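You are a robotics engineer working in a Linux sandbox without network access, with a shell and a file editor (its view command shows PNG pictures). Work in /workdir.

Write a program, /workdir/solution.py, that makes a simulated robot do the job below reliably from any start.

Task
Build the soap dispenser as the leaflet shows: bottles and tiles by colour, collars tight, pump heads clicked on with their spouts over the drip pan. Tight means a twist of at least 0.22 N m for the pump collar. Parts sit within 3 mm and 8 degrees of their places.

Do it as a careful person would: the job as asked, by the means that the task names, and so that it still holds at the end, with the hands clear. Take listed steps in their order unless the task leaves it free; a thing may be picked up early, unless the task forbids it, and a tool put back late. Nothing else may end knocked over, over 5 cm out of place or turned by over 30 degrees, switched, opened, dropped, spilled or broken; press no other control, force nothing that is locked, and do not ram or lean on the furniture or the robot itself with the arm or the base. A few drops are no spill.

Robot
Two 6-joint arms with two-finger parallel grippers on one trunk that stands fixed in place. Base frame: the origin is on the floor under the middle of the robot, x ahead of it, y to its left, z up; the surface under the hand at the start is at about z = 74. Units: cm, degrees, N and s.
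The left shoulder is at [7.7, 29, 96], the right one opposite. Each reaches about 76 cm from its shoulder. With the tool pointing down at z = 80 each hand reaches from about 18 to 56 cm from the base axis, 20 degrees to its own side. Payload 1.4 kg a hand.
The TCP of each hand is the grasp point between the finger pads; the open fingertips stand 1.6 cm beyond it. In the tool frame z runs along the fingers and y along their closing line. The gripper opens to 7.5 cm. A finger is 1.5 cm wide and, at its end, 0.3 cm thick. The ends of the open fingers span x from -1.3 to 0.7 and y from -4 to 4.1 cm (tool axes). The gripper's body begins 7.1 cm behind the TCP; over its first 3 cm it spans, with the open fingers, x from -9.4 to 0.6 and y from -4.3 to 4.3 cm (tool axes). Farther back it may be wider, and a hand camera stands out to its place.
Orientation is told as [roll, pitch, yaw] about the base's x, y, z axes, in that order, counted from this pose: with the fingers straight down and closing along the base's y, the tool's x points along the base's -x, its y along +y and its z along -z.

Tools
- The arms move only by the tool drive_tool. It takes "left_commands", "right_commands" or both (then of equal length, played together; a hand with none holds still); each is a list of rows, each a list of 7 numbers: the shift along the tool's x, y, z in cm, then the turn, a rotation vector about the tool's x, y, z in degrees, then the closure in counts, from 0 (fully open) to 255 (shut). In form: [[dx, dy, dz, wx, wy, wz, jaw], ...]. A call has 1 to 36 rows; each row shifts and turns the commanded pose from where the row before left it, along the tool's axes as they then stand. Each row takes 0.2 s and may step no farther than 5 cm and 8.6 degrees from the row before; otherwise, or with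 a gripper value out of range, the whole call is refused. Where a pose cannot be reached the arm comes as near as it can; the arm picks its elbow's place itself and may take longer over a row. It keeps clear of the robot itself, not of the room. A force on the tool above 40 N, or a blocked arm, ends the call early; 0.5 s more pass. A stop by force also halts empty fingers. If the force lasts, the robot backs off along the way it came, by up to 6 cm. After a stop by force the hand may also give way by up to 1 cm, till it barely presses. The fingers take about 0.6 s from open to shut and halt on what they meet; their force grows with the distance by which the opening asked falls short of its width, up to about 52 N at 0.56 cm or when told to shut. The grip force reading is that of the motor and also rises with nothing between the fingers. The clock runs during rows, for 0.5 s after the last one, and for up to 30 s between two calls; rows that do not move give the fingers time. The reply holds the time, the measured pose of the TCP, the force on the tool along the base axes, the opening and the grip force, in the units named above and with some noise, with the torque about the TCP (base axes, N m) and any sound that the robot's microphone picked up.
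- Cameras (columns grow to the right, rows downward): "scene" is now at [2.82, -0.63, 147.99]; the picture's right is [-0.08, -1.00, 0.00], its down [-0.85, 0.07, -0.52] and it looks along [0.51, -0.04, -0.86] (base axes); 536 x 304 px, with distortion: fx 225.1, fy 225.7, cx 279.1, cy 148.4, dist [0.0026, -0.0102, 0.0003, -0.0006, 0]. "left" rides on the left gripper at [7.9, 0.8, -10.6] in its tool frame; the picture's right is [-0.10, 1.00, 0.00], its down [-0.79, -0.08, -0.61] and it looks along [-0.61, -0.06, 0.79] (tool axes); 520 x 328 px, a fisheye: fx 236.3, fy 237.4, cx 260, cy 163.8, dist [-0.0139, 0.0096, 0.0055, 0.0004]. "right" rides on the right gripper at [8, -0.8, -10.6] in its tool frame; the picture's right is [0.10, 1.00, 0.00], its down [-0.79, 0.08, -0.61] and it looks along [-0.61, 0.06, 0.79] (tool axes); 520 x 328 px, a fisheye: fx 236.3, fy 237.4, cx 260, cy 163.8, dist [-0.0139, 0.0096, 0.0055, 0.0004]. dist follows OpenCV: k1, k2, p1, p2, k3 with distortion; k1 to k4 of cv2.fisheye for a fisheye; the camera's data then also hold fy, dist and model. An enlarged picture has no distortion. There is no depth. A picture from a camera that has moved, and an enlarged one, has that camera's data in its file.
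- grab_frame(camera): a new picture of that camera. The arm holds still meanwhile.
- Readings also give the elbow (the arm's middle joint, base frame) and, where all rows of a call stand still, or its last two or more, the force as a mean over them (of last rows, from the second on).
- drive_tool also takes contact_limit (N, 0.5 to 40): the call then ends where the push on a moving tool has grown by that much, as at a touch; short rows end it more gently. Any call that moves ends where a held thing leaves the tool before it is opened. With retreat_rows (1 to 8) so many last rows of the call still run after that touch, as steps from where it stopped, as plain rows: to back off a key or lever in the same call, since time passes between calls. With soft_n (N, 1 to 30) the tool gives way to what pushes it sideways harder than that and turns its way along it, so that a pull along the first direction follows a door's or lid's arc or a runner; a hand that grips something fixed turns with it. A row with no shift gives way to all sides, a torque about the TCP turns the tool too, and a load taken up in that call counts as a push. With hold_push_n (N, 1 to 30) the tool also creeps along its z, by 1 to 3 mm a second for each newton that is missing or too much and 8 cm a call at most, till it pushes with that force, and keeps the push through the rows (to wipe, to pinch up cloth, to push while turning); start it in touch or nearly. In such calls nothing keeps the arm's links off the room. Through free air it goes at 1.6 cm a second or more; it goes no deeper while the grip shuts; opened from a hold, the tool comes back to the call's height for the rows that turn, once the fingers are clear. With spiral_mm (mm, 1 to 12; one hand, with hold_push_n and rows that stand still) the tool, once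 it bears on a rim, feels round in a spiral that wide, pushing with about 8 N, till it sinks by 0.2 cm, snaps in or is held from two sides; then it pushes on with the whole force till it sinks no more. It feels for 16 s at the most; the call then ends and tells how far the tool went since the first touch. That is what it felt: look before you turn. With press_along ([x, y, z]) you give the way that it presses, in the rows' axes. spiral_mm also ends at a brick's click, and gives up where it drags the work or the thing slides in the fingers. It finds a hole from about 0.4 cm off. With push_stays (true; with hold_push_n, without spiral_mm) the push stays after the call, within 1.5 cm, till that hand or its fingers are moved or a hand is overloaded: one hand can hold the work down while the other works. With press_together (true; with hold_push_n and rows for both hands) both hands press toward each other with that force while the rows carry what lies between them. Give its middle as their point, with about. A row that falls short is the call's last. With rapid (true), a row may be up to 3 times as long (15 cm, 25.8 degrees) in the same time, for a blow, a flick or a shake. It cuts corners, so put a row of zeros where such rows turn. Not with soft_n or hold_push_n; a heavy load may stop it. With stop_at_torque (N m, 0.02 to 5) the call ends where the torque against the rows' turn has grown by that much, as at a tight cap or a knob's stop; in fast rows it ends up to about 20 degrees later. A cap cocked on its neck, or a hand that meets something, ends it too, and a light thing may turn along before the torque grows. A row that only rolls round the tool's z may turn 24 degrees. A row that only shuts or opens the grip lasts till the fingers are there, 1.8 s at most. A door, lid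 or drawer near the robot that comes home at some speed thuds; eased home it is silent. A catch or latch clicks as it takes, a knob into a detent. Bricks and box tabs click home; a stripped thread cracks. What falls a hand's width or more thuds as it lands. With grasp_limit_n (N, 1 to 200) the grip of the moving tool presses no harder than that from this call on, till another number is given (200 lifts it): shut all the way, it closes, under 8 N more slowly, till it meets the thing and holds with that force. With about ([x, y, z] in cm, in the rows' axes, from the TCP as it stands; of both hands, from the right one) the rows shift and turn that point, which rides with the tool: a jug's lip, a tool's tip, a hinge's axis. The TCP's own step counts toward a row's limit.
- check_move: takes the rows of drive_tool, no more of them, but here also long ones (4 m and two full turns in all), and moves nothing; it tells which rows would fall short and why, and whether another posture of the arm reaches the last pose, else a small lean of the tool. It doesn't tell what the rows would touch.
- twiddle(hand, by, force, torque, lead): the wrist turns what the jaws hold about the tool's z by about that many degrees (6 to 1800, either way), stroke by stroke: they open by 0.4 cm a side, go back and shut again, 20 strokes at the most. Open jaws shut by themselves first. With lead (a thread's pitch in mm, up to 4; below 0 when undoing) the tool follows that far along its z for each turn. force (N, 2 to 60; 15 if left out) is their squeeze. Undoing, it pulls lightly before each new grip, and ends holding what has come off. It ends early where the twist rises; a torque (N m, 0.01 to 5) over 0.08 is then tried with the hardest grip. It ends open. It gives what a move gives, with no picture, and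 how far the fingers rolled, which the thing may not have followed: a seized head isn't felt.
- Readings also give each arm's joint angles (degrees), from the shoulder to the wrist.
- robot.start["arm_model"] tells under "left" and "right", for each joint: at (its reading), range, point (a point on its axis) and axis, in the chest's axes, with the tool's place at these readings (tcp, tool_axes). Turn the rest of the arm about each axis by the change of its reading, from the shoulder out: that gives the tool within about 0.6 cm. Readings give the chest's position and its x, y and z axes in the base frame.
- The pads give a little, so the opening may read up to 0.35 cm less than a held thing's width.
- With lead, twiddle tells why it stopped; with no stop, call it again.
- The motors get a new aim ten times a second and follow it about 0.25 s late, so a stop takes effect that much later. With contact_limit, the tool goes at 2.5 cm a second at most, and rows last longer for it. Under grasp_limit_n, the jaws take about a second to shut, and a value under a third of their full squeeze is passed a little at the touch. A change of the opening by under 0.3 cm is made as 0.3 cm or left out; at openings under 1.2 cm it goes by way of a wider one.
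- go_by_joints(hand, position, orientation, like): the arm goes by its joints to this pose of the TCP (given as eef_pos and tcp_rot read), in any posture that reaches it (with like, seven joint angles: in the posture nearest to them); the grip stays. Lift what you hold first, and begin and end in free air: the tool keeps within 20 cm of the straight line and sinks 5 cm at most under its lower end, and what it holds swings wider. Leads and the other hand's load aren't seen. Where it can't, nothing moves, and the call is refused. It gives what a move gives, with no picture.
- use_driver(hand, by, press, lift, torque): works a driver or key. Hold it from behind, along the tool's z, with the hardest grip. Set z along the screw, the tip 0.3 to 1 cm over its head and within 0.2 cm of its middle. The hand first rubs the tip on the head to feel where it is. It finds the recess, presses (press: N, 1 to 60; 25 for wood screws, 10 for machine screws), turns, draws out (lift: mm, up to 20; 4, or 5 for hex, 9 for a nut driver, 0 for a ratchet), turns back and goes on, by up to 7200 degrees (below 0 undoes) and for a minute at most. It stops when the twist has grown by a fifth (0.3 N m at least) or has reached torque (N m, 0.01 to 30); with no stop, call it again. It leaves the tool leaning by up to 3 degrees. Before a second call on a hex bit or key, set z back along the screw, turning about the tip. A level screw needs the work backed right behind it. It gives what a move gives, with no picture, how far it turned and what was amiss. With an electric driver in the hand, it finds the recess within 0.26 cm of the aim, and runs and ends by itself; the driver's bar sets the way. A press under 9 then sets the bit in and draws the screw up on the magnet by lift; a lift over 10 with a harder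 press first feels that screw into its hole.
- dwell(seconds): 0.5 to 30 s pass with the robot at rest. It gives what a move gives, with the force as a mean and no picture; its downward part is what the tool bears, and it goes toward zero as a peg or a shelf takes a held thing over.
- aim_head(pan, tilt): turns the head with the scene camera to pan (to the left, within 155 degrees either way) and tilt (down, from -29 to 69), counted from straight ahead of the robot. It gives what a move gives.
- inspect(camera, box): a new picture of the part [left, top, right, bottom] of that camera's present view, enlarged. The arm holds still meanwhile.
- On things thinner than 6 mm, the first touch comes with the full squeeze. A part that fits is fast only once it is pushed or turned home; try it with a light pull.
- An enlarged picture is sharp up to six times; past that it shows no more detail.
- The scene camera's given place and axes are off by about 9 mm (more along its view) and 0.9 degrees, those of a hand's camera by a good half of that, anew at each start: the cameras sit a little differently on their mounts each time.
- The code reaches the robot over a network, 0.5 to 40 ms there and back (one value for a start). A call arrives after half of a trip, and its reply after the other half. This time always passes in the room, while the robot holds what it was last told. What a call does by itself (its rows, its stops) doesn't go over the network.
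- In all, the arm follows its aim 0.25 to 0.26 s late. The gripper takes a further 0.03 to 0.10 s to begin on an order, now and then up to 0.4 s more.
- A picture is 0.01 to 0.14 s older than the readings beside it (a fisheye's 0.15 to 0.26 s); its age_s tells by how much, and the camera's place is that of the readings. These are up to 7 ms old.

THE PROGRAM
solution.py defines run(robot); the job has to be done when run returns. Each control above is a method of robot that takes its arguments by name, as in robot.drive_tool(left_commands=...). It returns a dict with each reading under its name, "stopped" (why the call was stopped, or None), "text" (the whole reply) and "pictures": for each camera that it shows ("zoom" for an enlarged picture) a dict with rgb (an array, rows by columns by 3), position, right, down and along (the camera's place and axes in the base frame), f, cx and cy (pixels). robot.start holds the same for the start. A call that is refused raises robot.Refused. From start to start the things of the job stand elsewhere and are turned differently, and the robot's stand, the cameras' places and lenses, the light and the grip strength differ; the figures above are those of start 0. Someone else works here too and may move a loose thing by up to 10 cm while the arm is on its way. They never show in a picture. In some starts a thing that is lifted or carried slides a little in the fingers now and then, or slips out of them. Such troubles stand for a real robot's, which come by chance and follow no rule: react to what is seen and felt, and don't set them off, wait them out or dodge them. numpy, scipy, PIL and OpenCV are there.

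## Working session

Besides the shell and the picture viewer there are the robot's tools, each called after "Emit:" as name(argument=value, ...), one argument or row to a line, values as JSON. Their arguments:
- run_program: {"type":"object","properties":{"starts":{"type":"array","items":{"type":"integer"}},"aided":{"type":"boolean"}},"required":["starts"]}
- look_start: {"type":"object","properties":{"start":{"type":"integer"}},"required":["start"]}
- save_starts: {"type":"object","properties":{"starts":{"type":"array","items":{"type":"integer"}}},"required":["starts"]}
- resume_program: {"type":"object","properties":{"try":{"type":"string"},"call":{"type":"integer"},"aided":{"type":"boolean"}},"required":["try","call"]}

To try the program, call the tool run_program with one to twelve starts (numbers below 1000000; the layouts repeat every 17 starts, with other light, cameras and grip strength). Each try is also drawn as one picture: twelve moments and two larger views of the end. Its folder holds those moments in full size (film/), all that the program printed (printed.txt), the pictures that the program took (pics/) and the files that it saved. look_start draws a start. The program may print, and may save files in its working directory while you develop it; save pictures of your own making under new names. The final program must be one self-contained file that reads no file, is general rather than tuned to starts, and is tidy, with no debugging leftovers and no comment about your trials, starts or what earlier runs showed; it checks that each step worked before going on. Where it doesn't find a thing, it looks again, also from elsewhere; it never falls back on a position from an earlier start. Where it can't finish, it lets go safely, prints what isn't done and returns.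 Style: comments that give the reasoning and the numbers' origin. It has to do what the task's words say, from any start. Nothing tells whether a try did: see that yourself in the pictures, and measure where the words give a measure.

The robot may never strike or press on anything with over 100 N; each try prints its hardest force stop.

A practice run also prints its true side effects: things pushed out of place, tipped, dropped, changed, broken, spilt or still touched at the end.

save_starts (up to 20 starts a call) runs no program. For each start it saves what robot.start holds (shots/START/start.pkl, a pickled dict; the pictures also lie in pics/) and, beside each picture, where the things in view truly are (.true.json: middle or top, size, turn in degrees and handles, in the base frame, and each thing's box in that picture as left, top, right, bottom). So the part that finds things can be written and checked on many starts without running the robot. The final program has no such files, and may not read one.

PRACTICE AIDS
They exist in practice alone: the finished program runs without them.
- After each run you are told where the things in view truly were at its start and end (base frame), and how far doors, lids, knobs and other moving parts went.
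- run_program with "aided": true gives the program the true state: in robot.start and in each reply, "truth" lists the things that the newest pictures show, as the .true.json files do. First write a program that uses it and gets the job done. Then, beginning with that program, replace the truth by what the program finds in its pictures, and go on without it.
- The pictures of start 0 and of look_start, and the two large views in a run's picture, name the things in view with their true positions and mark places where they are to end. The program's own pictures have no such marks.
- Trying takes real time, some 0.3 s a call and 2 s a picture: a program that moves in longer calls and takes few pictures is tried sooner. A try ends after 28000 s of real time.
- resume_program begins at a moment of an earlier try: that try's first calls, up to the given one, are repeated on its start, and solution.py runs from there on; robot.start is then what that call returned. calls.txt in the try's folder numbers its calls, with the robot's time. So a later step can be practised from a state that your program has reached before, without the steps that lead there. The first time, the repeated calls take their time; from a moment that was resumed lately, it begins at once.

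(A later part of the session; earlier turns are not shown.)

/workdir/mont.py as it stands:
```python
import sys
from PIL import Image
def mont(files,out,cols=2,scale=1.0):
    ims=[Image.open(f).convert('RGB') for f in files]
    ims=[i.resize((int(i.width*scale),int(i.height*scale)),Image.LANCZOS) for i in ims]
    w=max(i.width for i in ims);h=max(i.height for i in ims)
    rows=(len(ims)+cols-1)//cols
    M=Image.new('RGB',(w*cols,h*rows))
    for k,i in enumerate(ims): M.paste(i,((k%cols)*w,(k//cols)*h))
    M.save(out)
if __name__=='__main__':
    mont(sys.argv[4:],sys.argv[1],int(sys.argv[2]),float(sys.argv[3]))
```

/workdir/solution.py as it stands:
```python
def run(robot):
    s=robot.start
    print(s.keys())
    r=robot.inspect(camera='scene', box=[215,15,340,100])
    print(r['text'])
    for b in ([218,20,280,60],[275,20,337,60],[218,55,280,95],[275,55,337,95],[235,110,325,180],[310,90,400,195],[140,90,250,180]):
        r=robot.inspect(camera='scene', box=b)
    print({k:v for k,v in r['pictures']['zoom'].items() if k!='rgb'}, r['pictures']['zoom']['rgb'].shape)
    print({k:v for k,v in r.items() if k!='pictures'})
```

View /workdir/tmp/a.png

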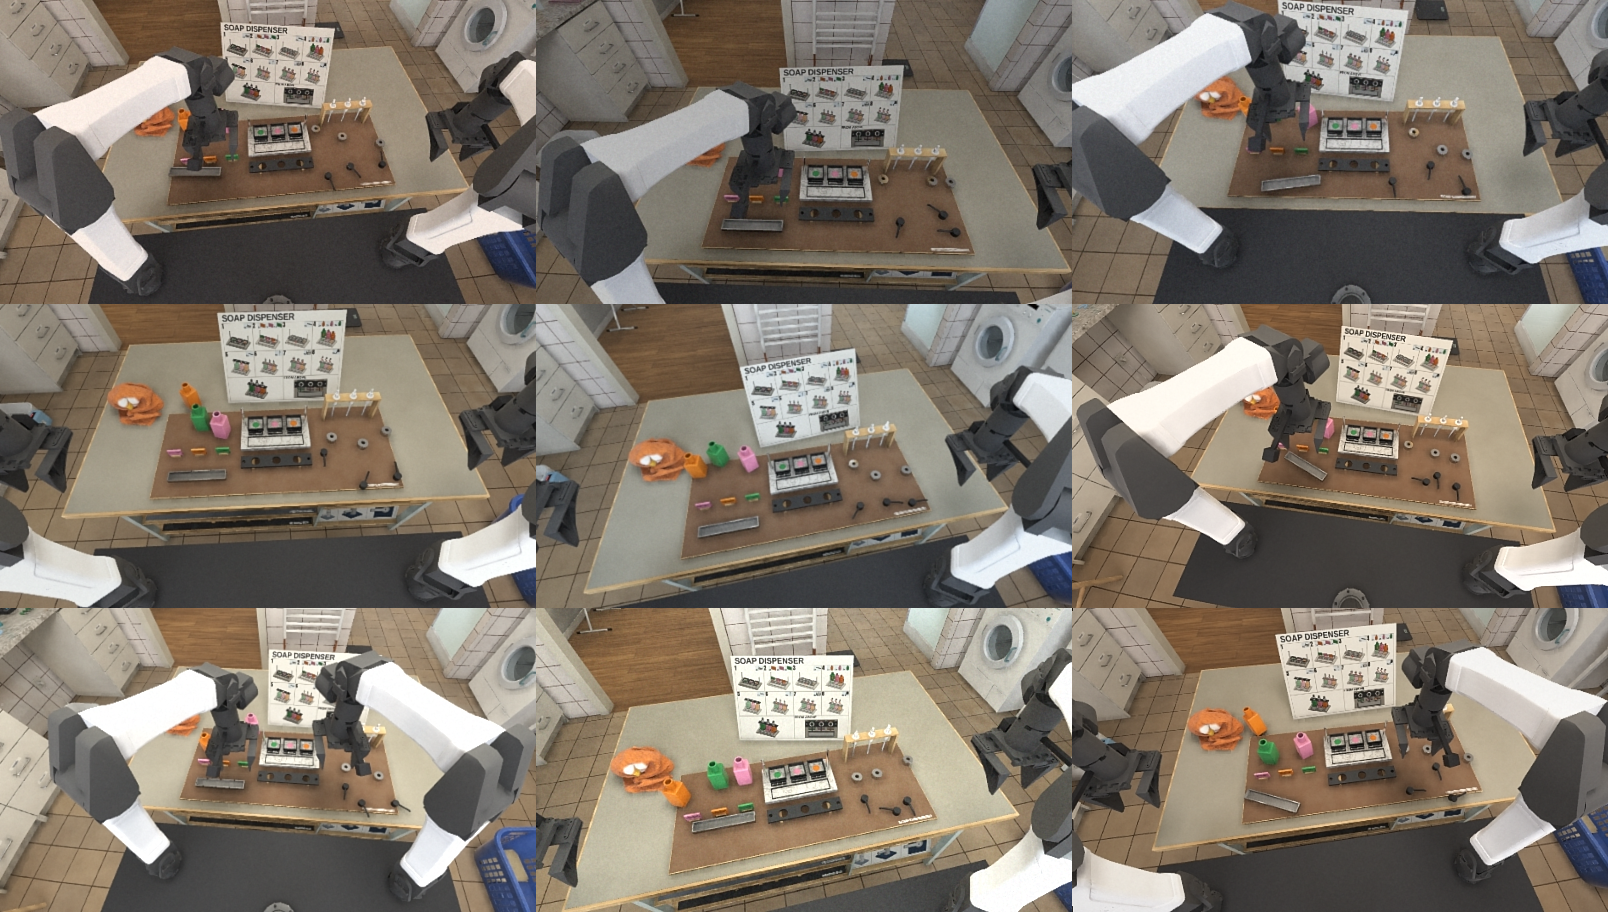

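View /workdir/tmp/b.png

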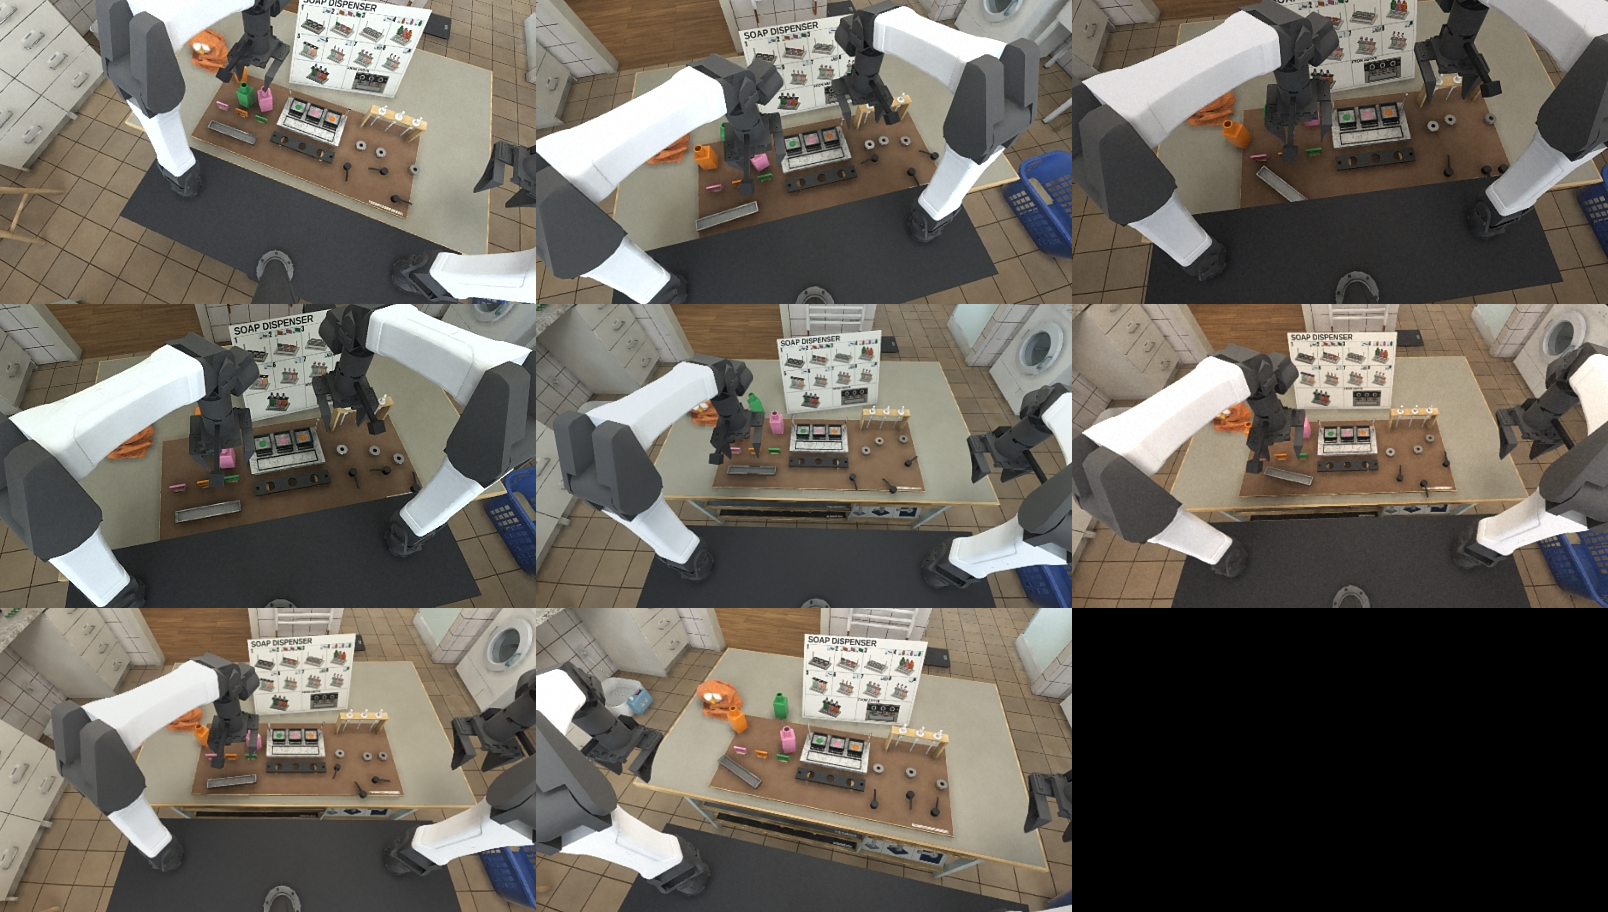

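```bash
cd /workdir; python3 - <<'E'
import json,pickle
for s in range(17):
    T={}
    for c in ('scene','left','right'):
        for t in json.load(open(f'shots/{s}/pics/000_{c}.true.json'))['things']:
            T[(t['name'],tuple(t['centre']))]=t
    for t in T.values():
        if t['tilt']>0 or set(t)-{'name','centre','size','yaw','tilt','foot_top_z','box'}: print(s,t)
for s in (0,1,2,3):
    d=pickle.load(open(f'shots/{s}/start.pkl','rb'))
    for c,p in d['pictures'].items(): print(s,c,{k:v for k,v in p.items() if k in('f','fy','cx','cy','dist')},p['rgb'].shape)
E
python3 mont.py tmp/a.png 2 1.5 shots/{1,12,8,14}/pics/000_left.png
```

```text
1 {'name': 'orange refill bottle', 'centre': [68.6, 22.6, 76.3], 'size': [4.6, 4.6, 10.6], 'yaw': 90.0, 'tilt': 90, 'foot_top_z': [74.0, 78.6], 'box': [448, 200, 474, 229]}
8 {'name': 'orange refill bottle', 'centre': [64.0, 26.3, 79.7], 'size': [4.6, 4.6, 10.6], 'yaw': 129.0, 'tilt': 14, 'foot_top_z': [74.0, 85.4], 'box': [416, 198, 450, 244]}
12 {'name': 'orange refill bottle', 'centre': [56.5, 15.0, 76.3], 'size': [4.6, 4.6, 10.6], 'yaw': 74.0, 'tilt': 90, 'foot_top_z': [74.0, 78.6], 'box': [398, 174, 439, 217]}
13 {'name': 'green refill bottle', 'centre': [68.9, 27.9, 79.7], 'size': [4.6, 4.6, 10.6], 'yaw': 37.0, 'tilt': 16, 'foot_top_z': [74.0, 85.4], 'box': [441, 233, 470, 270]}
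14 {'name': 'green refill bottle', 'centre': [66.8, 32.0, 76.3], 'size': [4.6, 4.6, 10.6], 'yaw': -152.0, 'tilt': 90, 'foot_top_z': [74.0, 78.6], 'box': [463, 211, 483, 234]}
0 scene {'f': 225.1, 'cx': 279.1, 'cy': 148.4, 'fy': 225.7, 'dist': array([ 0.0026, -0.0102,  0.0003, -0.0006,  0.    ])} (304, 536, 3)
0 right {'f': 236.3, 'cx': 260.0, 'cy': 163.8, 'fy': 237.4, 'dist': array([-0.0139,  0.0096,  0.0055,  0.0004])} (328, 520, 3)
0 left {'f': 236.3, 'cx': 260.0, 'cy': 163.8, 'fy': 237.4, 'dist': array([-0.0139,  0.0096,  0.0055,  0.0004])} (328, 520, 3)
1 scene {'f': 249.3, 'cx': 279.1, 'cy': 148.4, 'fy': 250.0, 'dist': array([ 0.0026, -0.0102,  0.0003, -0.0006,  0.    ])} (304, 536, 3)
1 right {'f': 236.3, 'cx': 260.0, 'cy': 163.8, 'fy': 237.4, 'dist': array([-0.0139,  0.0096,  0.0055,  0.0004])} (328, 520, 3)
1 left {'f': 236.3, 'cx': 260.0, 'cy': 163.8, 'fy': 237.4, 'dist': array([-0.0139,  0.0096,  0.0055,  0.0004])} (328, 520, 3)
2 scene {'f': 241.5, 'cx': 279.1, 'cy': 148.4, 'fy': 242.1, 'dist': array([ 0.0026, -0.0102,  0.0003, -0.0006,  0.    ])} (304, 536, 3)
2 right {'f': 236.3, 'cx': 260.0, 'cy': 163.8, 'fy': 237.4, 'dist': array([-0.0139,  0.0096,  0.0055,  0.0004])} (328, 520, 3)
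2 left {'f': 236.3, 'cx': 260.0, 'cy': 163.8, 'fy': 237.4, 'dist': array([-0.0139,  0.0096,  0.0055,  0.0004])} (328, 520, 3)
3 scene {'f': 255.2, 'cx': 279.1, 'cy': 148.4, 'fy': 255.8, 'dist': array([ 0.0026, -0.0102,  0.0003, -0.0006,  0.    ])} (304, 536, 3)
3 right {'f': 236.3, 'cx': 260.0, 'cy': 163.8, 'fy': 237.4, 'dist': array([-0.0139,  0.0096,  0.0055,  0.0004])} (328, 520, 3)
3 left {'f': 236.3, 'cx': 260.0, 'cy': 163.8, 'fy': 237.4, 'dist': array([-0.0139,  0.0096,  0.0055,  0.0004])} (328, 520, 3)
```

View /workdir/tmp/a.png

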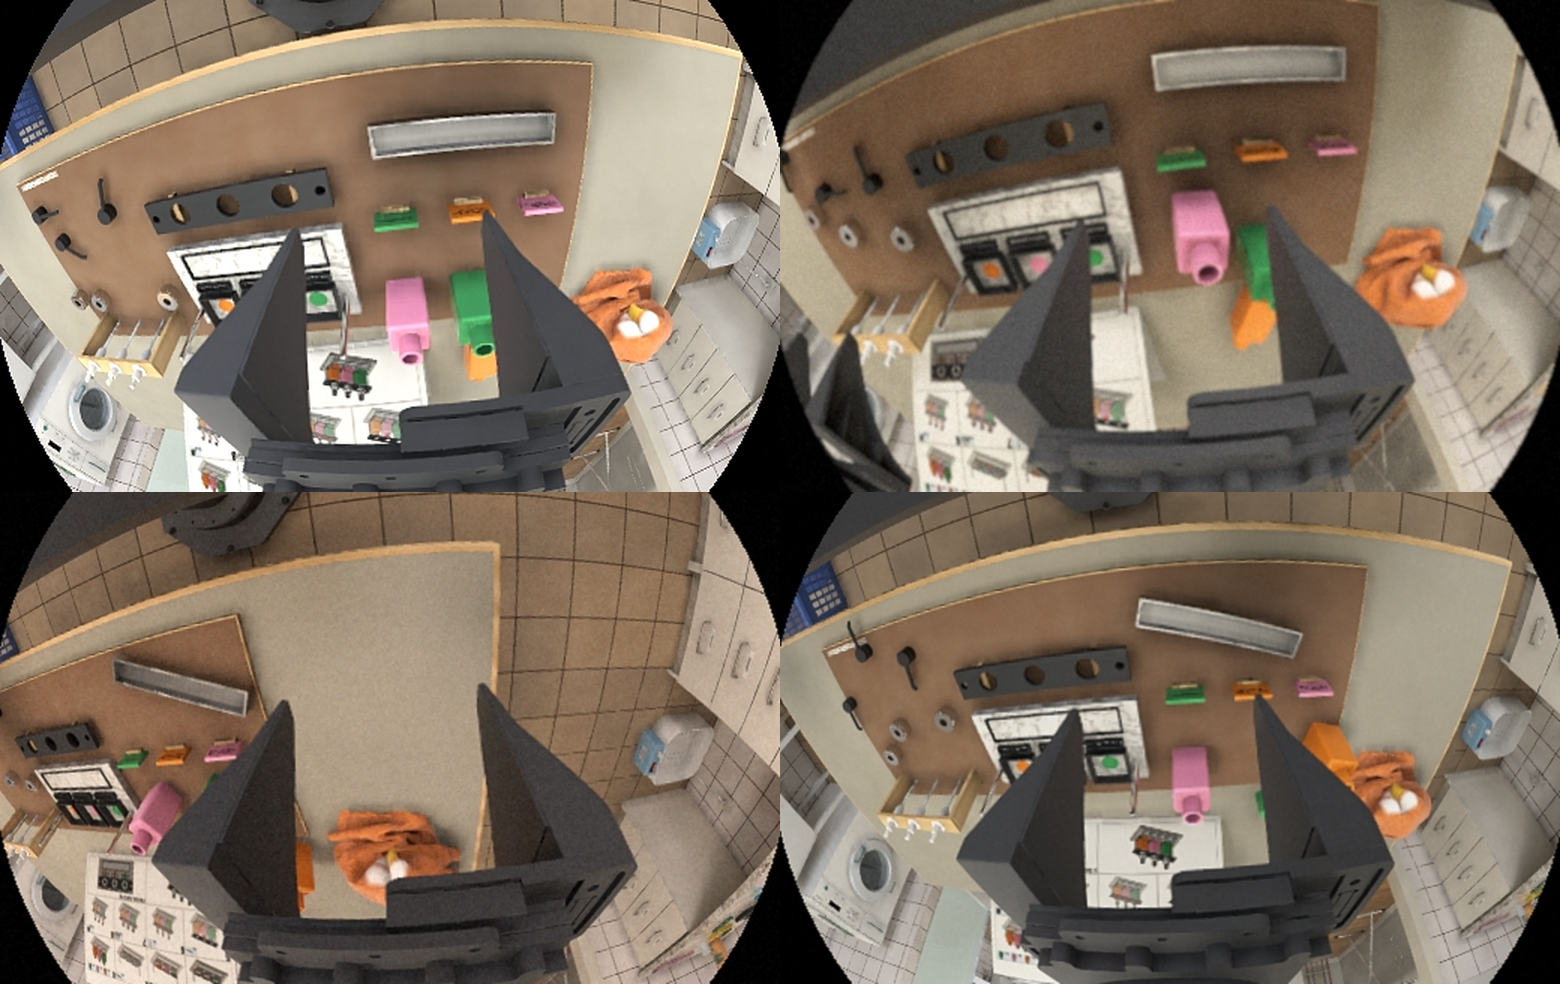

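```bash
cd /workdir; mkdir -p src; cat > src/geo.py <<'E'
import math
import numpy as np
import cv2

DOWN = np.diag([-1.0, 1.0, -1.0])


def rot(vector_deg):
    """Rotation matrix of a rotation vector in degrees."""
    return cv2.Rodrigues(np.radians(np.asarray(vector_deg, float)).reshape(3, 1))[0]


def rotvec(R):
    """Rotation vector (degrees) of a rotation matrix."""
    w = np.array([R[2, 1] - R[1, 2], R[0, 2] - R[2, 0], R[1, 0] - R[0, 1]]) / 2
    s, c = np.linalg.norm(w), (np.trace(R) - 1) / 2
    if s < 1e-6 and c < 0:
        return np.degrees(cv2.Rodrigues(np.ascontiguousarray(R))[0].ravel())
    return np.degrees(w * (math.atan2(s, c) / s if s > 1e-9 else 1.0))


def rpy(roll, pitch, yaw):
    return rot([0, 0, yaw]) @ rot([0, pitch, 0]) @ rot([roll, 0, 0])


def pose(p=(0, 0, 0), R=None):
    T = np.eye(4)
    T[:3, 3] = p
    if R is not None:
        T[:3, :3] = R
    return T


def inv(T):
    return pose(-T[:3, :3].T @ T[:3, 3], T[:3, :3].T)


def apply(T, points):
    return np.asarray(points, float) @ T[:3, :3].T + T[:3, 3]


def tool(p, yaw=0.0, tilt=0.0, lean=0.0):
    return pose(p, rpy(lean, -tilt, yaw) @ DOWN)


class Chain:
    JOINTS = (0, 1, 3, 4, 5, 6)

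    def __init__(self, model, chest):
        pick = lambda key: np.array([model[key][j] for j in self.JOINTS], float)
        self.at, self.range = pick('at'), pick('range')
        self.point = apply(chest, pick('point'))
        axis = pick('axis') @ chest[:3, :3].T
        self.axis = axis / np.linalg.norm(axis, axis=1)[:, None]
        u, _, vt = np.linalg.svd(np.array(model['tool_axes'], float).T)
        self.home = chest @ pose(model['tcp'], u @ vt)

    def frames(self, q):
        T = np.eye(4)
        points, axes = np.empty((6, 3)), np.empty((6, 3))
        for j in range(6):
            points[j], axes[j] = apply(T, self.point[j]), T[:3, :3] @ self.axis[j]
            R = rot(self.axis[j] * (q[j] - self.at[j]))
            T = T @ pose(self.point[j] - R @ self.point[j], R)
        return T @ self.home, points, axes

    def fk(self, q):
        return self.frames(q)[0]

    def ik(self, T, q, steps=40):
        q = np.array(q, float)
        for _ in range(steps):
            F, points, axes = self.frames(q)
            e = np.r_[T[:3, 3] - F[:3, 3], 0.3 * rotvec(T[:3, :3] @ F[:3, :3].T)]
            miss = np.linalg.norm(e)
            if miss < 0.01:
                break
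            J = np.vstack([np.radians(np.cross(axes, F[:3, 3] - points)).T, 0.3 * axes.T])
            dq = np.linalg.solve(J.T @ J + 2e-4 * np.eye(6), J.T @ e)
            q = np.clip(q + dq * min(1, 20 / (np.abs(dq).max() + 1e-9)), *self.range.T)
        return q, miss
E
cat > tmp/reach.py <<'E'
import sys; sys.path.insert(0,'src')
from geo import *
import pickle
d=pickle.load(open('shots/0/start.pkl','rb'))
ch={h:Chain(d['arm_model'][h],pose(d['chest position'],np.array(d['chest axes']).T)) for h in('left','right')}
np.set_printoptions(precision=1,suppress=True,linewidth=200)
def ok(h,T):
    q,m=ch[h].ik(T,ch[h].at,80)
    return q,m
for h,p in [('left',(53.5,-11.2,79)),('left',(56.5,-11.2,84)),('right',(56.5,11.2,88)),('right',(56.5,6.2,88)),('right',(51.5,6.2,88)),('right',(51.5,1.2,88)),('right',(41.5,-4,88)),('left',(70,30,82)),('left',(68.6,22.6,76.3)),('right',(60.5,-15.5,87)),('right',(60.5,-15.5,100)),('right',(56.5,11.2,100))]:
    print(h,p)
    for tilt in (0,10,20,30,40,50):
        s=''
        for yaw in range(-180,181,15):
            q,m=ok(h,tool(p,yaw,tilt))
            s+=' .' if m>0.05 else ('%2d'%min(9,q[2]//10))
        print('  tilt',tilt,s)
print(ch['left'].point,ch['left'].axis)
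E
python3 tmp/reach.py
```

```text
left (53.5, -11.2, 79)
  tilt 0  . . . . . . . . . . . . . . . . . . . . . . . . .
  tilt 10  . . . . . . . . . . . . . . . . . . . . . . . . .
  tilt 20  . . . . . . . . . . . . . . . . . . . . . . . . .
  tilt 30  . . . . . . . . . . . . . . . . . . . . . . . . .
  tilt 40  . . . . . . . 3 4 5 4 4 . . . . . . . . . . . . .
  tilt 50  . . . . . . 3 5 6 7 6 6 4 . . . . . . . . . . . .
left (56.5, -11.2, 84)
  tilt 0  . . . . . . . . . . . . . . . . . . . . . . . . .
  tilt 10  . . . . . . . . . . . . . . . . . . . . . . . . .
  tilt 20  . . . . . . . . . . . . . . . . . . . . . . . . .
  tilt 30  . . . . . . . . . . . . . . . . . . . . . . . . .
  tilt 40  . . . . . . . . . . . . . . . . . . . . . . . . .
  tilt 50  . . . . . . . 3 4 5 5 4 1 . . . . . . . . . . . .
right (56.5, 11.2, 88)
  tilt 0  . . . . . . . . . . . . . . . . . . . . . . . . .
  tilt 10  . . . . . . . . . . . . . . . . . . . . . . . . .
  tilt 20  . . . . . . . . . . . . . . . . . . . . . . . . .
  tilt 30  . . . . . . . . . . . . . . . . . . . . . . . . .
  tilt 40  . . . . . . . . . . . . . . . . . . . . . . . . .
  tilt 50  . . . . . . . . . . . . . 4 5 5 4 . . . . . . . .
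right (56.5, 6.2, 88)
  tilt 0  . . . . . . . . . . . . . . . . . . . . . . . . .
  tilt 10  . . . . . . . . . . . . . . . . . . . . . . . . .
  tilt 20  . . . . . . . . . . . . . . . . . . . . . . . . .
  tilt 30  . . . . . . . . . . . . . . . . . . . . . . . . .
  tilt 40  . . . . . . . . . . . . . 3 4 4 3 . . . . . . . .
  tilt 50  . . . . . . . . . . . . 5 6 6 6 6 4 . . . . . . .
right (51.5, 6.2, 88)
  tilt 0  . . . . . . . . . . . . . . . . . . . . . . . . .
  tilt 10  . . . . . . . . . . . . . . . . . . . . . . . . .
  tilt 20  . . . . . . . . . . . . . . . . . . . . . . . . .
  tilt 30  . . . . . . . . . . . . . 3 3 3 3 . . . . . . . .
  tilt 40  . . . . . . . . . . . 2 5 6 6 6 6 5 3 . . . . . .
  tilt 50  . . . . . . . . . . . 5 6 7 8 8 8 7 5 . . . . . .
right (51.5, 1.2, 88)
  tilt 0  . . . . . . . . . . . . . . . . . . . . . . . . .
  tilt 10  . . . . . . . . . . . . . . . . . . . . . . . . .
  tilt 20  . . . . . . . . . . . . . . 1 . . . . . . . . . .
  tilt 30  . . . . . . . . . . . 3 5 5 6 5 5 4 2 . . . . . .
  tilt 40  . . . . . . . . . . 3 5 7 7 8 7 7 6 5 . . . . . .
  tilt 50  . . . . . . . . . . 4 7 8 9 9 9 8 8 6 3 . . . . .
right (41.5, -4, 88)
  tilt 0  . . . . . . . 7 7 6 6 5 5 5 4 5 5 5 5 6 6 7 7 . .
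  tilt 10  . . . . . . . 7 7 7 7 7 7 7 7 7 7 7 7 7 7 7 7 . .
  tilt 20  . . . . . . . 6 6 7 7 8 8 8 8 8 8 8 8 7 7 6 6 . .
  tilt 30  . . . . . . . . 6 7 8 9 9 9 9 9 9 9 9 8 7 6 . . .
  tilt 40  . . . . . . . . 6 7 8 9 9 9 9 9 9 9 9 8 7 5 . . .
  tilt 50  . . . . . . . . . 7 9 9 9 9 9 9 9 9 9 9 7 . . . .
left (70, 30, 82)
  tilt 0  . . . . . . . . . . . . . . . . . . . . . . . . .
  tilt 10  . . . . . . . . . . . . . . . . . . . . . . . . .
  tilt 20  . . . . . . . . . . . . . . . . . . . . . . . . .
  tilt 30  . . . . . . . . . . . . . . . . . . . . . . . . .
  tilt 40  . . . . . . . . . . . 3 3 3 . . . . . . . . . . .
  tilt 50  . . . . . . . . . 2 5 6 6 6 5 2 . . . . . . . . .
left (68.6, 22.6, 76.3)
  tilt 0  . . . . . . . . . . . . . . . . . . . . . . . . .
  tilt 10  . . . . . . . . . . . . . . . . . . . . . . . . .
  tilt 20  . . . . . . . . . . . . . . . . . . . . . . . . .
  tilt 30  . . . . . . . . . . . . . . . . . . . . . . . . .
  tilt 40  . . . . . . . . . 1 4 4 5 4 2 . . . . . . . . . .
  tilt 50  . . . . . . . . . 5 6 6 6 6 5 1 . . . . . . . . .
right (60.5, -15.5, 87)
  tilt 0  . . . . . . . . . . . . . . . . . . . . . . . . .
  tilt 10  . . . . . . . . . . . . . . . . . . . . . . . . .
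  tilt 20  . . . . . . . . . . . . . . . . . . . . . . . . .
  tilt 30  . . . . . . . . . . 3 4 5 5 5 4 3 . . . . . . . .
  tilt 40  . . . . . . . . . 3 5 6 7 7 7 6 5 3 . . . . . . .
  tilt 50  . . . . . . . . . 5 7 8 9 9 9 8 7 5 . . . . . . .
right (60.5, -15.5, 100)
  tilt 0  . . . . . . . . . . . . . . . . . . . . . . . . .
  tilt 10  . . . . . . . . . . . . . . . . . . . . . . . . .
  tilt 20  . . . . . . . . . . . . . . . . . . . . . . . . .
  tilt 30  . . . . . . . . . . . . . . . . . . . . . . . . .
  tilt 40  . . . . . . . . . . . 3 4 4 4 3 . . . . . . . . .
  tilt 50  . . . . . . . . . . 4 6 6 7 6 6 4 . . . . . . . .
right (56.5, 11.2, 100)
  tilt 0  . . . . . . . . . . . . . . . . . . . . . . . . .
  tilt 10  . . . . . . . . . . . . . . . . . . . . . . . . .
  tilt 20  . . . . . . . . . . . . . . . . . . . . . . . . .
  tilt 30  . . . . . . . . . . . . . . . . . . . . . . . . .
  tilt 40  . . . . . . . . . . . . . . . . . . . . . . . . .
  tilt 50  . . . . . . . . . . . . . . . . . . . . . . . . .
[[  6.   30.   91.9]
 [  7.7  28.9  96. ]
 [ 14.   25.1 121.4]
 [ 35.5  12.1 121.2]
 [ 38.9  10.  113.8]
 [ 35.6  12.1 110.2]] [[ 0.   0.  -1. ]
 [ 0.5  0.9  0. ]
 [ 0.5  0.9  0. ]
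 [ 0.5  0.9  0. ]
 [ 0.9 -0.5  0. ]
 [-0.   0.   1. ]]
```

```bash
cd /workdir; cat > src/explib.py <<'E'
import pickle
np.set_printoptions(precision=2, suppress=True, linewidth=200)
LOG = []
def log(tag, r, **kw):
    LOG.append(dict(tag=tag, r=r, **kw))
def dump():
    pickle.dump(LOG, open('log.pkl', 'wb'))
def readpose(r, h):
    return pose(r[h + '_eef_pos'], rpy(*r[h + '_tcp_rot']) @ DOWN)
class XArm:
    def __init__(s, robot, h):
        s.robot, s.h = robot, h
        s.r = robot.start
        s.cmd = readpose(s.r, h)
        s.jaw = 0
    def rows(s, T, step=3.0, turn=6.0):
        n = max(1, int(math.ceil(max(np.linalg.norm(T[:3, 3] - s.cmd[:3, 3]) / step, np.linalg.norm(rotvec(s.cmd[:3, :3].T @ T[:3, :3])) / turn))))
        A = s.cmd; w = rotvec(A[:3, :3].T @ T[:3, :3]); out = []; P = A
        for i in range(1, n + 1):
            Q = pose(A[:3, 3] + (T[:3, 3] - A[:3, 3]) * i / n, A[:3, :3] @ rot(w * i / n))
            D = inv(P) @ Q
            out.append([*map(float, D[:3, 3]), *map(float, rotvec(D[:3, :3])), s.jaw]); P = Q
        return out
    def drive(s, rows, **kw):
        s.r = s.robot.drive_tool(**{s.h + '_commands': rows}, **kw)
        return s.r
    def go(s, T, step=3.0, turn=6.0, tag='go', **kw):
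        rows = s.rows(T, step, turn)
        while rows:
            s.drive(rows[:36], **kw); rows = rows[36:]
        s.cmd = T
        s.show(tag)
        return s.r
    def show(s, tag):
        r = s.r; M = readpose(r, s.h)
        print(tag, 't', r['time_s'], 'cmd', s.cmd[:3, 3], 'err', M[:3, 3] - s.cmd[:3, 3], rotvec(M[:3, :3] @ s.cmd[:3, :3].T), 'F', r[s.h + '_contact_force'], 'M', r[s.h + '_moment'], 'w', r[s.h + '_width'], r[s.h + '_grasp_force'], r['stopped'])
        log(tag, r, cmd=s.cmd, h=s.h)
def truth(r, name):
    return [t for t in r['truth'] if name in t['name']]
def project_pin(p, P):
    d = np.asarray(P, float) - p['position']
    return np.array([p['cx'] + p['f'] * (d @ p['right']) / (d @ p['along']), p['cy'] + p.get('fy', p['f']) * (d @ p['down']) / (d @ p['along'])])
E
cat > tmp/e1.py <<'E'
def run(robot):
    log('start', robot.start)
    L, R = XArm(robot, 'left'), XArm(robot, 'right')
    Y = np.array(truth(robot.start, 'yoke')[0]['centre'])
    B = Y + [11, 0, 0]
    r = L.drive([[0,0,0,0,0,0,0]]); L.show('zero'); print(r['text']); print(r.keys(), r['pictures'].keys())
    L.go(tool((30, 45, 100), 0, 0)); print(L.r['text'])
    for i in range(2):
        L.drive([[0,0,0,0,0,0,0]]); L.show('zero')
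    R.go(tool((28, -48, 100), 0, 0))
    sc = robot.grab_frame(camera='scene'); log('scene', sc); print(sc['text'])
    p = sc['pictures']['scene']
    for d in ([0,6,2],[0,-6,2],[-10,6,0],[-10,-6,0]):
        u = project_pin(p, B + d)
        log('zoom', robot.inspect(camera='scene', box=[float(u[0]-33), float(u[1]-19), float(u[0]+33), float(u[1]+19)]))
    # small steps: stiction
    L.go(tool((32, 12, 92), 0, 20))
    for d in ([0.1,0,0],)*4 + ([-0.1,0,0],)*4 + ([0,0.1,0],)*4+([0,-0.1,0],)*4 + ([0,0,-0.1],)*4+([0,0,0.1],)*4:
        L.go(pose(d) @ L.cmd, tag='step')
    for d, yaw, tilt in [((-3,0,12),0,20),((-5,5,8),0,35),((-5,-5,8),0,35),((0,5,14),-40,10),((0,0,14),-70,0),((3,0,14),-20,0),((-8,0,6),-20,40),((0,3,14),20,10)]:
        L.go(tool(B + d, yaw, tilt))
        log('left', robot.grab_frame(camera='left'))
        log('zoom', robot.inspect(camera='left', box=[130,60,390,224]))
    dump()
E
cat > mk.sh <<'E'
#!/bin/sh
cat "$@" > /workdir/solution.py
E
chmod +x mk.sh; ./mk.sh src/geo.py src/explib.py tmp/e1.py
```

```text
(no output)
```

Emit:
run_program(
  starts=[10],
  aided=true,
)

```text
start 10: the program ran to its end; ended at 43 s after 59 calls; force stops 0; side effects: none; picture: runs/003_start10/film.png
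truly, at the start (base frame, cm): green refill bottle middle [48.9, 16.4, 80.2], turned -94.0 degrees; green name tile middle [32.5, 7.4, 76.4], turned -90.0 degrees; pump insert middle [45.5, -30.5, 82.1], turned -90.0 degrees; pink refill bottle middle [38.3, 8.3, 80.2], turned -66.0 degrees; pink name tile middle [32.5, 23.0, 76.4], turned -90.0 degrees; pump insert middle [45.5, -36.0, 82.1], turned -90.0 degrees; orange refill bottle middle [42.3, 24.5, 80.2], turned 86.0 degrees; orange name tile middle [32.5, 15.2, 76.4], turned -90.0 degrees; pump insert middle [45.5, -41.5, 82.1], turned -90.0 degrees; black yoke middle [28.0, -10.0, 76.2], turned -90.0 degrees; steel drip pan middle [23.1, 20.0, 75.6], turned -85.0 degrees; pump collar middle [36.0, -29.0, 75.9], turned -90.0 degrees; pump head middle [30.7, -27.2, 75.8], turned -171.0 degrees; pump collar middle [36.4, -34.3, 75.9], turned -19.0 degrees; pump head middle [21.5, -39.3, 75.8], turned -88.0 degrees; pump collar middle [34.6, -41.7, 75.9], turned -155.0 degrees
truly, at the end (base frame, cm): green refill bottle middle [48.9, 16.4, 80.2], turned -94.0 degrees; green name tile middle [32.5, 7.4, 76.4], turned -90.0 degrees; pump insert middle [45.5, -30.5, 82.1], turned -90.0 degrees; pink refill bottle middle [38.3, 8.3, 80.2], turned -66.0 degrees; pink name tile middle [32.5, 23.0, 76.4], turned -90.0 degrees; pump insert middle [45.5, -36.0, 82.1], turned -90.0 degrees; orange refill bottle middle [42.3, 24.5, 80.2], turned 86.0 degrees; orange name tile middle [32.5, 15.2, 76.4], turned -90.0 degrees; pump insert middle [45.5, -41.5, 82.1], turned -90.0 degrees; black yoke middle [28.0, -10.0, 76.2], turned -90.0 degrees; steel drip pan middle [23.1, 20.0, 75.6], turned -85.0 degrees;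 pump collar middle [36.0, -29.0, 75.9], turned -90.0 degrees; pump head middle [30.7, -27.2, 75.8], turned -171.0 degrees; pump collar middle [36.4, -34.3, 75.9], turned -19.0 degrees; pump head middle [21.5, -39.3, 75.8], turned -88.0 degrees; pump collar middle [34.6, -41.7, 75.9], turned -155.0 degrees
2.2 92. ] err [-0.04 -0.04  0.06] [-0.38  0.1  -0.34] F [-0.5, 0.4, 0.3] M [0.02, 0.05, -0.04] w 7.5 0.0 None
step t 21.8 cmd [32.  12.1 92. ] err [-0.03  0.06 -0.01] [-0.28  0.2  -0.3 ] F [-4.9, 3.6, -1.5] M [-0.04, -0.04, -0.01] w 7.5 0.0 None
step t 22.5 cmd [32. 12. 92.] err [-0.05  0.03  0.02] [-0.38  0.1  -0.34] F [2.6, -1.6, 0.5] M [0.01, 0.02, 0.02] w 7.5 0.1 None
step t 23.2 cmd [32.  12.  91.9] err [-0.03 -0.01  0.01] [-0.28  0.2  -0.4 ] F [-1.6, 2.3, -0.9] M [-0.02, 0.06, -0.02] w 7.5 0.2 None
step t 24.0 cmd [32.  12.  91.8] err [-0.1   0.1  -0.01] [-0.28  0.3  -0.3 ] F [-0.3, -0.1, 0.5] M [0.0, 0.06, -0.02] w 7.5 0.1 None
step t 24.7 cmd [32.  12.  91.7] err [-0.05  0.07  0.04] [-0.38  0.2  -0.34] F [-0.2, 0.4, 0.5] M [0.02, 0.05, -0.04] w 7.5 0.0 None
step t 25.4 cmd [32.  12.  91.6] err [-0.04  0.03  0.1 ] [-0.28  0.2  -0.3 ] F [-0.5, 1.3, 0.8] M [0.02, 0.0, -0.02] w 7.5 0.1 None
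step t 26.1 cmd [32.  12.  91.7] err [ 0.08 -0.05  0.08] [-0.38  0.1  -0.34] F [-1.2, 1.8, -0.4] M [-0.03, -0.02, -0.04] w 7.5 0.1 None
step t 26.8 cmd [32.  12.  91.8] err [ 0.08 -0.05 -0.02] [-0.38  0.1  -0.34] F [-1.8, 1.2, -0.3] M [0.01, 0.0, -0.04] w 7.5 0.0 None
step t 27.5 cmd [32.  12.  91.9] err [-0.02 -0.05 -0.02] [-0.38  0.2  -0.34] F [2.0, -0.1, -2.3] M [-0.09, 0.0, -0.04] w 7.5 0.0 None
step t 28.3 cmd [32. 12. 92.] err [-0.01 -0.05 -0.13] [-0.38  0.2  -0.34] F [0.5, 0.6, -0.8] M [0.02, 0.0, 0.0] w 7.5 0.0 None
go t 30.4 cmd [ 36.  -10.   88.2] err [ 0.13 -0.09  0.05] [-0.38  0.1  -0.34] F [-5.7, 8.6, -1.8] M [-0.07, 0.0, -0.06] w 7.5 0.0 None
go t 31.5 cmd [34.  -5.  84.2] err [ 0.08 -0.02  0.08] [-0.16  0.2  -0.01] F [3.7, -4.8, -0.5] M [0.0, 0.07, 0.04] w 7.5 0.0 None
go t 32.9 cmd [ 34.  -15.   84.2] err [-0.23  0.   -0.02] [-0.16  0.1  -0.31] F [-3.2, 9.0, -0.5] M [-0.08, 0.0, -0.03] w 7.5 0.1 None
go t 35.0 cmd [39.  -5.  90.2] err [0.   0.14 0.  ] [ 0.08 -0.06  0.12] F [-7.8, 7.3, -2.4] M [-0.03, -0.08, 0.07] w 7.5 0.1 None
go t 35.9 cmd [ 39.  -10.   90.2] err [-0.06  3.83  0.14] [-6.34 -4.5  21.81] F [0.2, 0.2, 1.5] M [0.02, 0.0, 0.04] w 7.5 0.0 None
go t 38.4 cmd [ 42.  -10.   90.2] err [-0.32  4.86  0.16] [-6.2  -4.41 21.72] F [-3.7, 4.8, 0.5] M [-0.06, -0.03, -0.07] w 7.5 0.0 None
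go t 40.3 cmd [ 31.  -10.   82.2] err [ 1.36  0.06 -0.41] [-6.39 -4.11 21.33] F [0.5, 1.1, 2.1] M [0.05, 0.1, -0.04] w 7.5 0.0 None
go t 42.7 cmd [39.  -7.  90.2] err [-1.14  3.57 -0.41] [-6.01 -4.39 21.63] F [3.3, -1.9, -0.6] M [0.07, -0.07, -0.03] w 7.5 0.0 None
```

```bash
cd /workdir; ls runs; cat runs/003*/printed.txt | cut -c1-260; ls runs/003*/ runs/003*/pics | head -30
```

```text
002_start0
003_start10
zero t 0.7 cmd [26.59  6.12 97.16] err [-0.01  0.    0.01] [0. 0. 0.] F [0.1, -0.1, 0.0] M [0.01, 0.02, -0.01] w 7.5 0.0 None
time_s: 0.7
left_eef_pos: [26.58, 6.12, 97.17]
left_tcp_rot: [-0.3, 0.0, -0.2]
left_contact_force: [0.1, -0.1, 0.0]
left_mean force: [0.0, 0.14, -0.34]
left_moment: [0.01, 0.02, -0.01]
left_width: 7.5
left_grasp_force: 0.0
left_joint angles: [43.6, 16.0, 0.0, 88.2, 75.6, 89.8, 43.4]
left_elbow: [12.7, 23.61, 121.4]
right_eef_pos: [33.02, -21.59, 97.14]
right_tcp_rot: [0.2, -0.1, 0.1]
right_contact_force: [0.3, -0.5, -0.5]
right_mean force: [-0.52, 0.26, -0.24]
right_moment: [-0.01, -0.01, 0.02]
right_width: 7.5
right_grasp_force: 0.1
right_joint angles: [14.9, 11.5, 0.0, 93.8, 74.5, 89.8, 14.7]
right_elbow: [13.0, -28.09, 121.91]
left joints allow a turn about the tool's z of: [170.0, -70.0]
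chest position: [-0.01, 0.01, 95.99]
chest axes: [[1.0, 0.0, 0.0], [0.0, 1.0, 0.0], [0.0, 0.0, 1.0]]
head pan, tilt: [-12.6, 61.8]
dict_keys(['stopped', 'text', 'time_s', 'left_eef_pos', 'left_tcp_rot', 'left_contact_force', 'left_mean force', 'left_moment', 'left_width', 'left_grasp_force', 'left_joint angles', 'left_elbow', 'right_eef_pos', 'right_tcp_rot', 'right_contact_force', 'right
go t 4.0 cmd [ 30.  45. 100.] err [-0.26  0.13  0.26] [ 0.2  0.1 -0.1] F [-4.1, -2.2, -2.6] M [0.1, 0.0, 0.11] w 7.5 0.2 None
time_s: 4.0
left_eef_pos: [29.74, 45.13, 100.26]
left_tcp_rot: [0.2, 0.1, -0.1]
left_contact_force: [-4.1, -2.2, -2.6]
left_moment: [0.1, 0.0, 0.11]
left_width: 7.5
left_grasp_force: 0.2
left_joint angles: [-28.1, 10.5, 0.0, 87.9, 81.5, 90.3, -28.2]
left_elbow: [12.01, 33.2, 122.0]
right_eef_pos: [33.02, -21.59, 97.14]
right_tcp_rot: [0.2, -0.1, 0.1]
right_contact_force: [0.3, 0.6, 0.2]
right_moment: [-0.01, 0.02, 0.0]
right_width: 7.5
right_grasp_force: 0.0
right_joint angles: [14.9, 11.5, 0.0, 93.8, 74.5, 89.8, 14.7]
right_elbow: [13.0, -28.09, 121.91]
left joints allow a turn about the tool's z of: [90.0, -150.0]
chest position: [-0.01, 0.01, 95.99]
chest axes: [[1.0, 0.0, 0.0], [0.0, 1.0, 0.0], [0.0, 0.0, 1.0]]
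head pan, tilt: [-12.6, 61.8]
zero t 4.8 cmd [ 30.  45. 100.] err [-0.24  0.13  0.26] [ 0.2  0.1 -0.1] F [-2.4, -1.1, -1.7] M [0.08, 0.01, 0.01] w 7.5 0.1 None
zero t 5.5 cmd [ 30.  45. 100.] err [-0.24  0.13  0.26] [ 0.2  0.1 -0.1] F [-2.8, -1.7, -1.6] M [0.08, 0.04, 0.04] w 7.5 0.0 None
go t 8.0 cmd [ 28. -48. 100.] err [ 0.06 -0.11  0.16] [-0.1  0.   0. ] F [-4.3, 2.1, -2.4] M [-0.07, -0.04, -0.07] w 7.5 0.1 None
taken
go t 11.0 cmd [32. 12. 92.] err [-0.13  0.09 -0.07] [-0.28  0.3  -0.4 ] F [-3.5, 3.2, -1.0] M [-0.02, 0.05, -0.06] w 7.5 0.1 None
step t 11.7 cmd [32.1 12.  92. ] err [-0.16  0.06 -0.08] [-0.28  0.3  -0.4 ] F [-1.8, 1.8, -1.2] M [-0.01, 0.02, -0.02] w 7.5 0.1 None
step t 12.4 cmd [32.2 12.  92. ] err [-0.15 -0.03  0.02] [-0.38  0.1  -0.44] F [-2.8, 1.3, -0.5] M [-0.02, 0.02, 0.0] w 7.5 0.0 None
step t 13.1 cmd [32.3 12.  92. ] err [-0.09  0.02 -0.03] [-0.38  0.2  -0.24] F [-2.6, 0.9, -0.2] M [0.01, 0.01, 0.01] w 7.5 0.1 None
step t 13.8 cmd [32.4 12.  92. ] err [-0.03  0.05 -0.03] [-0.38  0.2  -0.14] F [-3.6, 2.0, -1.2] M [-0.01, 0.0, 0.04] w 7.5 0.0 None
step t 14.6 cmd [32.3 12.  92. ] err [-0.01  0.   -0.02] [-0.38  0.1  -0.34] F [0.5, -0.3, 0.0] M [0.01, -0.01, 0.0] w 7.5 0.1 None
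step t 15.3 cmd [32.2 12.  92. ] err [-0.01 -0.01 -0.05] [-0.28  0.2  -0.3 ] F [2.0, -1.7, 0.1] M [0.0, 0.03, -0.01] w 7.5 0.1 None
step t 16.0 cmd [32.1 12.  92. ] err [ 0.01  0.08 -0.06] [-0.28  0.2  -0.3 ] F [4.4, -2.9, 0.5] M [-0.03, 0.02, -0.02] w 7.5 0.2 None
step t 16.7 cmd [32. 12. 92.] err [ 0.06  0.05 -0.06] [-0.28  0.2  -0.4 ] F [1.7, -0.5, -2.1] M [0.01, -0.02, -0.07] w 7.5 0.0 None
step t 17.4 cmd [32.  12.1 92. ] err [ 0.04  0.03 -0.08] [-0.28  0.2  -0.3 ] F [1.5, -0.8, -0.2] M [0.0, 0.03, -0.02] w 7.5 0.0 None
step t 18.1 cmd [32.  12.2 92. ] err [ 0.01  0.03 -0.1 ] [-0.28  0.3  -0.2 ] F [2.1, -1.3, 0.0] M [-0.01, 0.04, 0.04] w 7.5 0.0 None
step t 18.9 cmd [32.  12.3 92. ] err [-0.03  0.07 -0.11] [-0.28  0.3  -0.2 ] F [1.8, -2.3, 0.7] M [0.01, 0.04, 0.01] w 7.5 0.1 None
step t 19.6 cmd [32.  12.4 92. ] err [-0.03 -0.04 -0.12] [-0.19  0.3  -0.17] F [1.9, -3.0, 0.8] M [-0.02, 0.02, -0.01] w 7.5 0.1 None
step t 20.3 cmd [32.  12.3 92. ] err [-0.09  0.01 -0.04] [-0.28  0.2  -0.2 ] F [0.0, -0.5, -1.7] M [0.0, -0.04, 0.0] w 7.5 0.0 None
step t 21.0 cmd [32.  12.2 92. ] err [-0.04 -0.04  0.06] [-0.38  0.1  -0.34] F [-0.5, 0.4, 0.3] M [0.02, 0.05, -0.04] w 7.5 0.0 None
step t 21.8 cmd [32.  12.1 92. ] err [-0.03  0.06 -0.01] [-0.28  0.2  -0.3 ] F [-4.9, 3.6, -1.5] M [-0.04, -0.04, -0.01] w 7.5 0.0 None
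step t 22.5 cmd [32. 12. 92.] err [-0.05  0.03  0.02] [-0.38  0.1  -0.34] F [2.6, -1.6, 0.5] M [0.01, 0.02, 0.02] w 7.5 0.1 None
step t 23.2 cmd [32.  12.  91.9] err [-0.03 -0.01  0.01] [-0.28  0.2  -0.4 ] F [-1.6, 2.3, -0.9] M [-0.02, 0.06, -0.02] w 7.5 0.2 None
step t 24.0 cmd [32.  12.  91.8] err [-0.1   0.1  -0.01] [-0.28  0.3  -0.3 ] F [-0.3, -0.1, 0.5] M [0.0, 0.06, -0.02] w 7.5 0.1 None
step t 24.7 cmd [32.  12.  91.7] err [-0.05  0.07  0.04] [-0.38  0.2  -0.34] F [-0.2, 0.4, 0.5] M [0.02, 0.05, -0.04] w 7.5 0.0 None
step t 25.4 cmd [32.  12.  91.6] err [-0.04  0.03  0.1 ] [-0.28  0.2  -0.3 ] F [-0.5, 1.3, 0.8] M [0.02, 0.0, -0.02] w 7.5 0.1 None
step t 26.1 cmd [32.  12.  91.7] err [ 0.08 -0.05  0.08] [-0.38  0.1  -0.34] F [-1.2, 1.8, -0.4] M [-0.03, -0.02, -0.04] w 7.5 0.1 None
step t 26.8 cmd [32.  12.  91.8] err [ 0.08 -0.05 -0.02] [-0.38  0.1  -0.34] F [-1.8, 1.2, -0.3] M [0.01, 0.0, -0.04] w 7.5 0.0 None
step t 27.5 cmd [32.  12.  91.9] err [-0.02 -0.05 -0.02] [-0.38  0.2  -0.34] F [2.0, -0.1, -2.3] M [-0.09, 0.0, -0.04] w 7.5 0.0 None
step t 28.3 cmd [32. 12. 92.] err [-0.01 -0.05 -0.13] [-0.38  0.2  -0.34] F [0.5, 0.6, -0.8] M [0.02, 0.0, 0.0] w 7.5 0.0 None
go t 30.4 cmd [ 36.  -10.   88.2] err [ 0.13 -0.09  0.05] [-0.38  0.1  -0.34] F [-5.7, 8.6, -1.8] M [-0.07, 0.0, -0.06] w 7.5 0.0 None
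go t 31.5 cmd [34.  -5.  84.2] err [ 0.08 -0.02  0.08] [-0.16  0.2  -0.01] F [3.7, -4.8, -0.5] M [0.0, 0.07, 0.04] w 7.5 0.0 None
go t 32.9 cmd [ 34.  -15.   84.2] err [-0.23  0.   -0.02] [-0.16  0.1  -0.31] F [-3.2, 9.0, -0.5] M [-0.08, 0.0, -0.03] w 7.5 0.1 None
go t 35.0 cmd [39.  -5.  90.2] err [0.   0.14 0.  ] [ 0.08 -0.06  0.12] F [-7.8, 7.3, -2.4] M [-0.03, -0.08, 0.07] w 7.5 0.1 None
go t 35.9 cmd [ 39.  -10.   90.2] err [-0.06  3.83  0.14] [-6.34 -4.5  21.81] F [0.2, 0.2, 1.5] M [0.02, 0.0, 0.04] w 7.5 0.0 None
go t 38.4 cmd [ 42.  -10.   90.2] err [-0.32  4.86  0.16] [-6.2  -4.41 21.72] F [-3.7, 4.8, 0.5] M [-0.06, -0.03, -0.07] w 7.5 0.0 None
go t 40.3 cmd [ 31.  -10.   82.2] err [ 1.36  0.06 -0.41] [-6.39 -4.11 21.33] F [0.5, 1.1, 2.1] M [0.05, 0.1, -0.04] w 7.5 0.0 None
go t 42.7 cmd [39.  -7.  90.2] err [-1.14  3.57 -0.41] [-6.01 -4.39 21.63] F [3.3, -1.9, -0.6] M [0.07, -0.07, -0.03] w 7.5 0.0 None
runs/003_start10/:
calls.txt
film
film.png
log.pkl
pics
printed.txt
solution.py

runs/003_start10/pics:
000_left.json
000_left.png
000_right.json
000_right.png
000_scene.json
000_scene.png
007_scene.json
007_scene.png
008_zoom.json
008_zoom.png
009_zoom.json
009_zoom.png
010_zoom.json
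010_zoom.png
011_zoom.json
011_zoom.png
042_left.json
042_left.png
043_zoom.json
043_zoom.png
```

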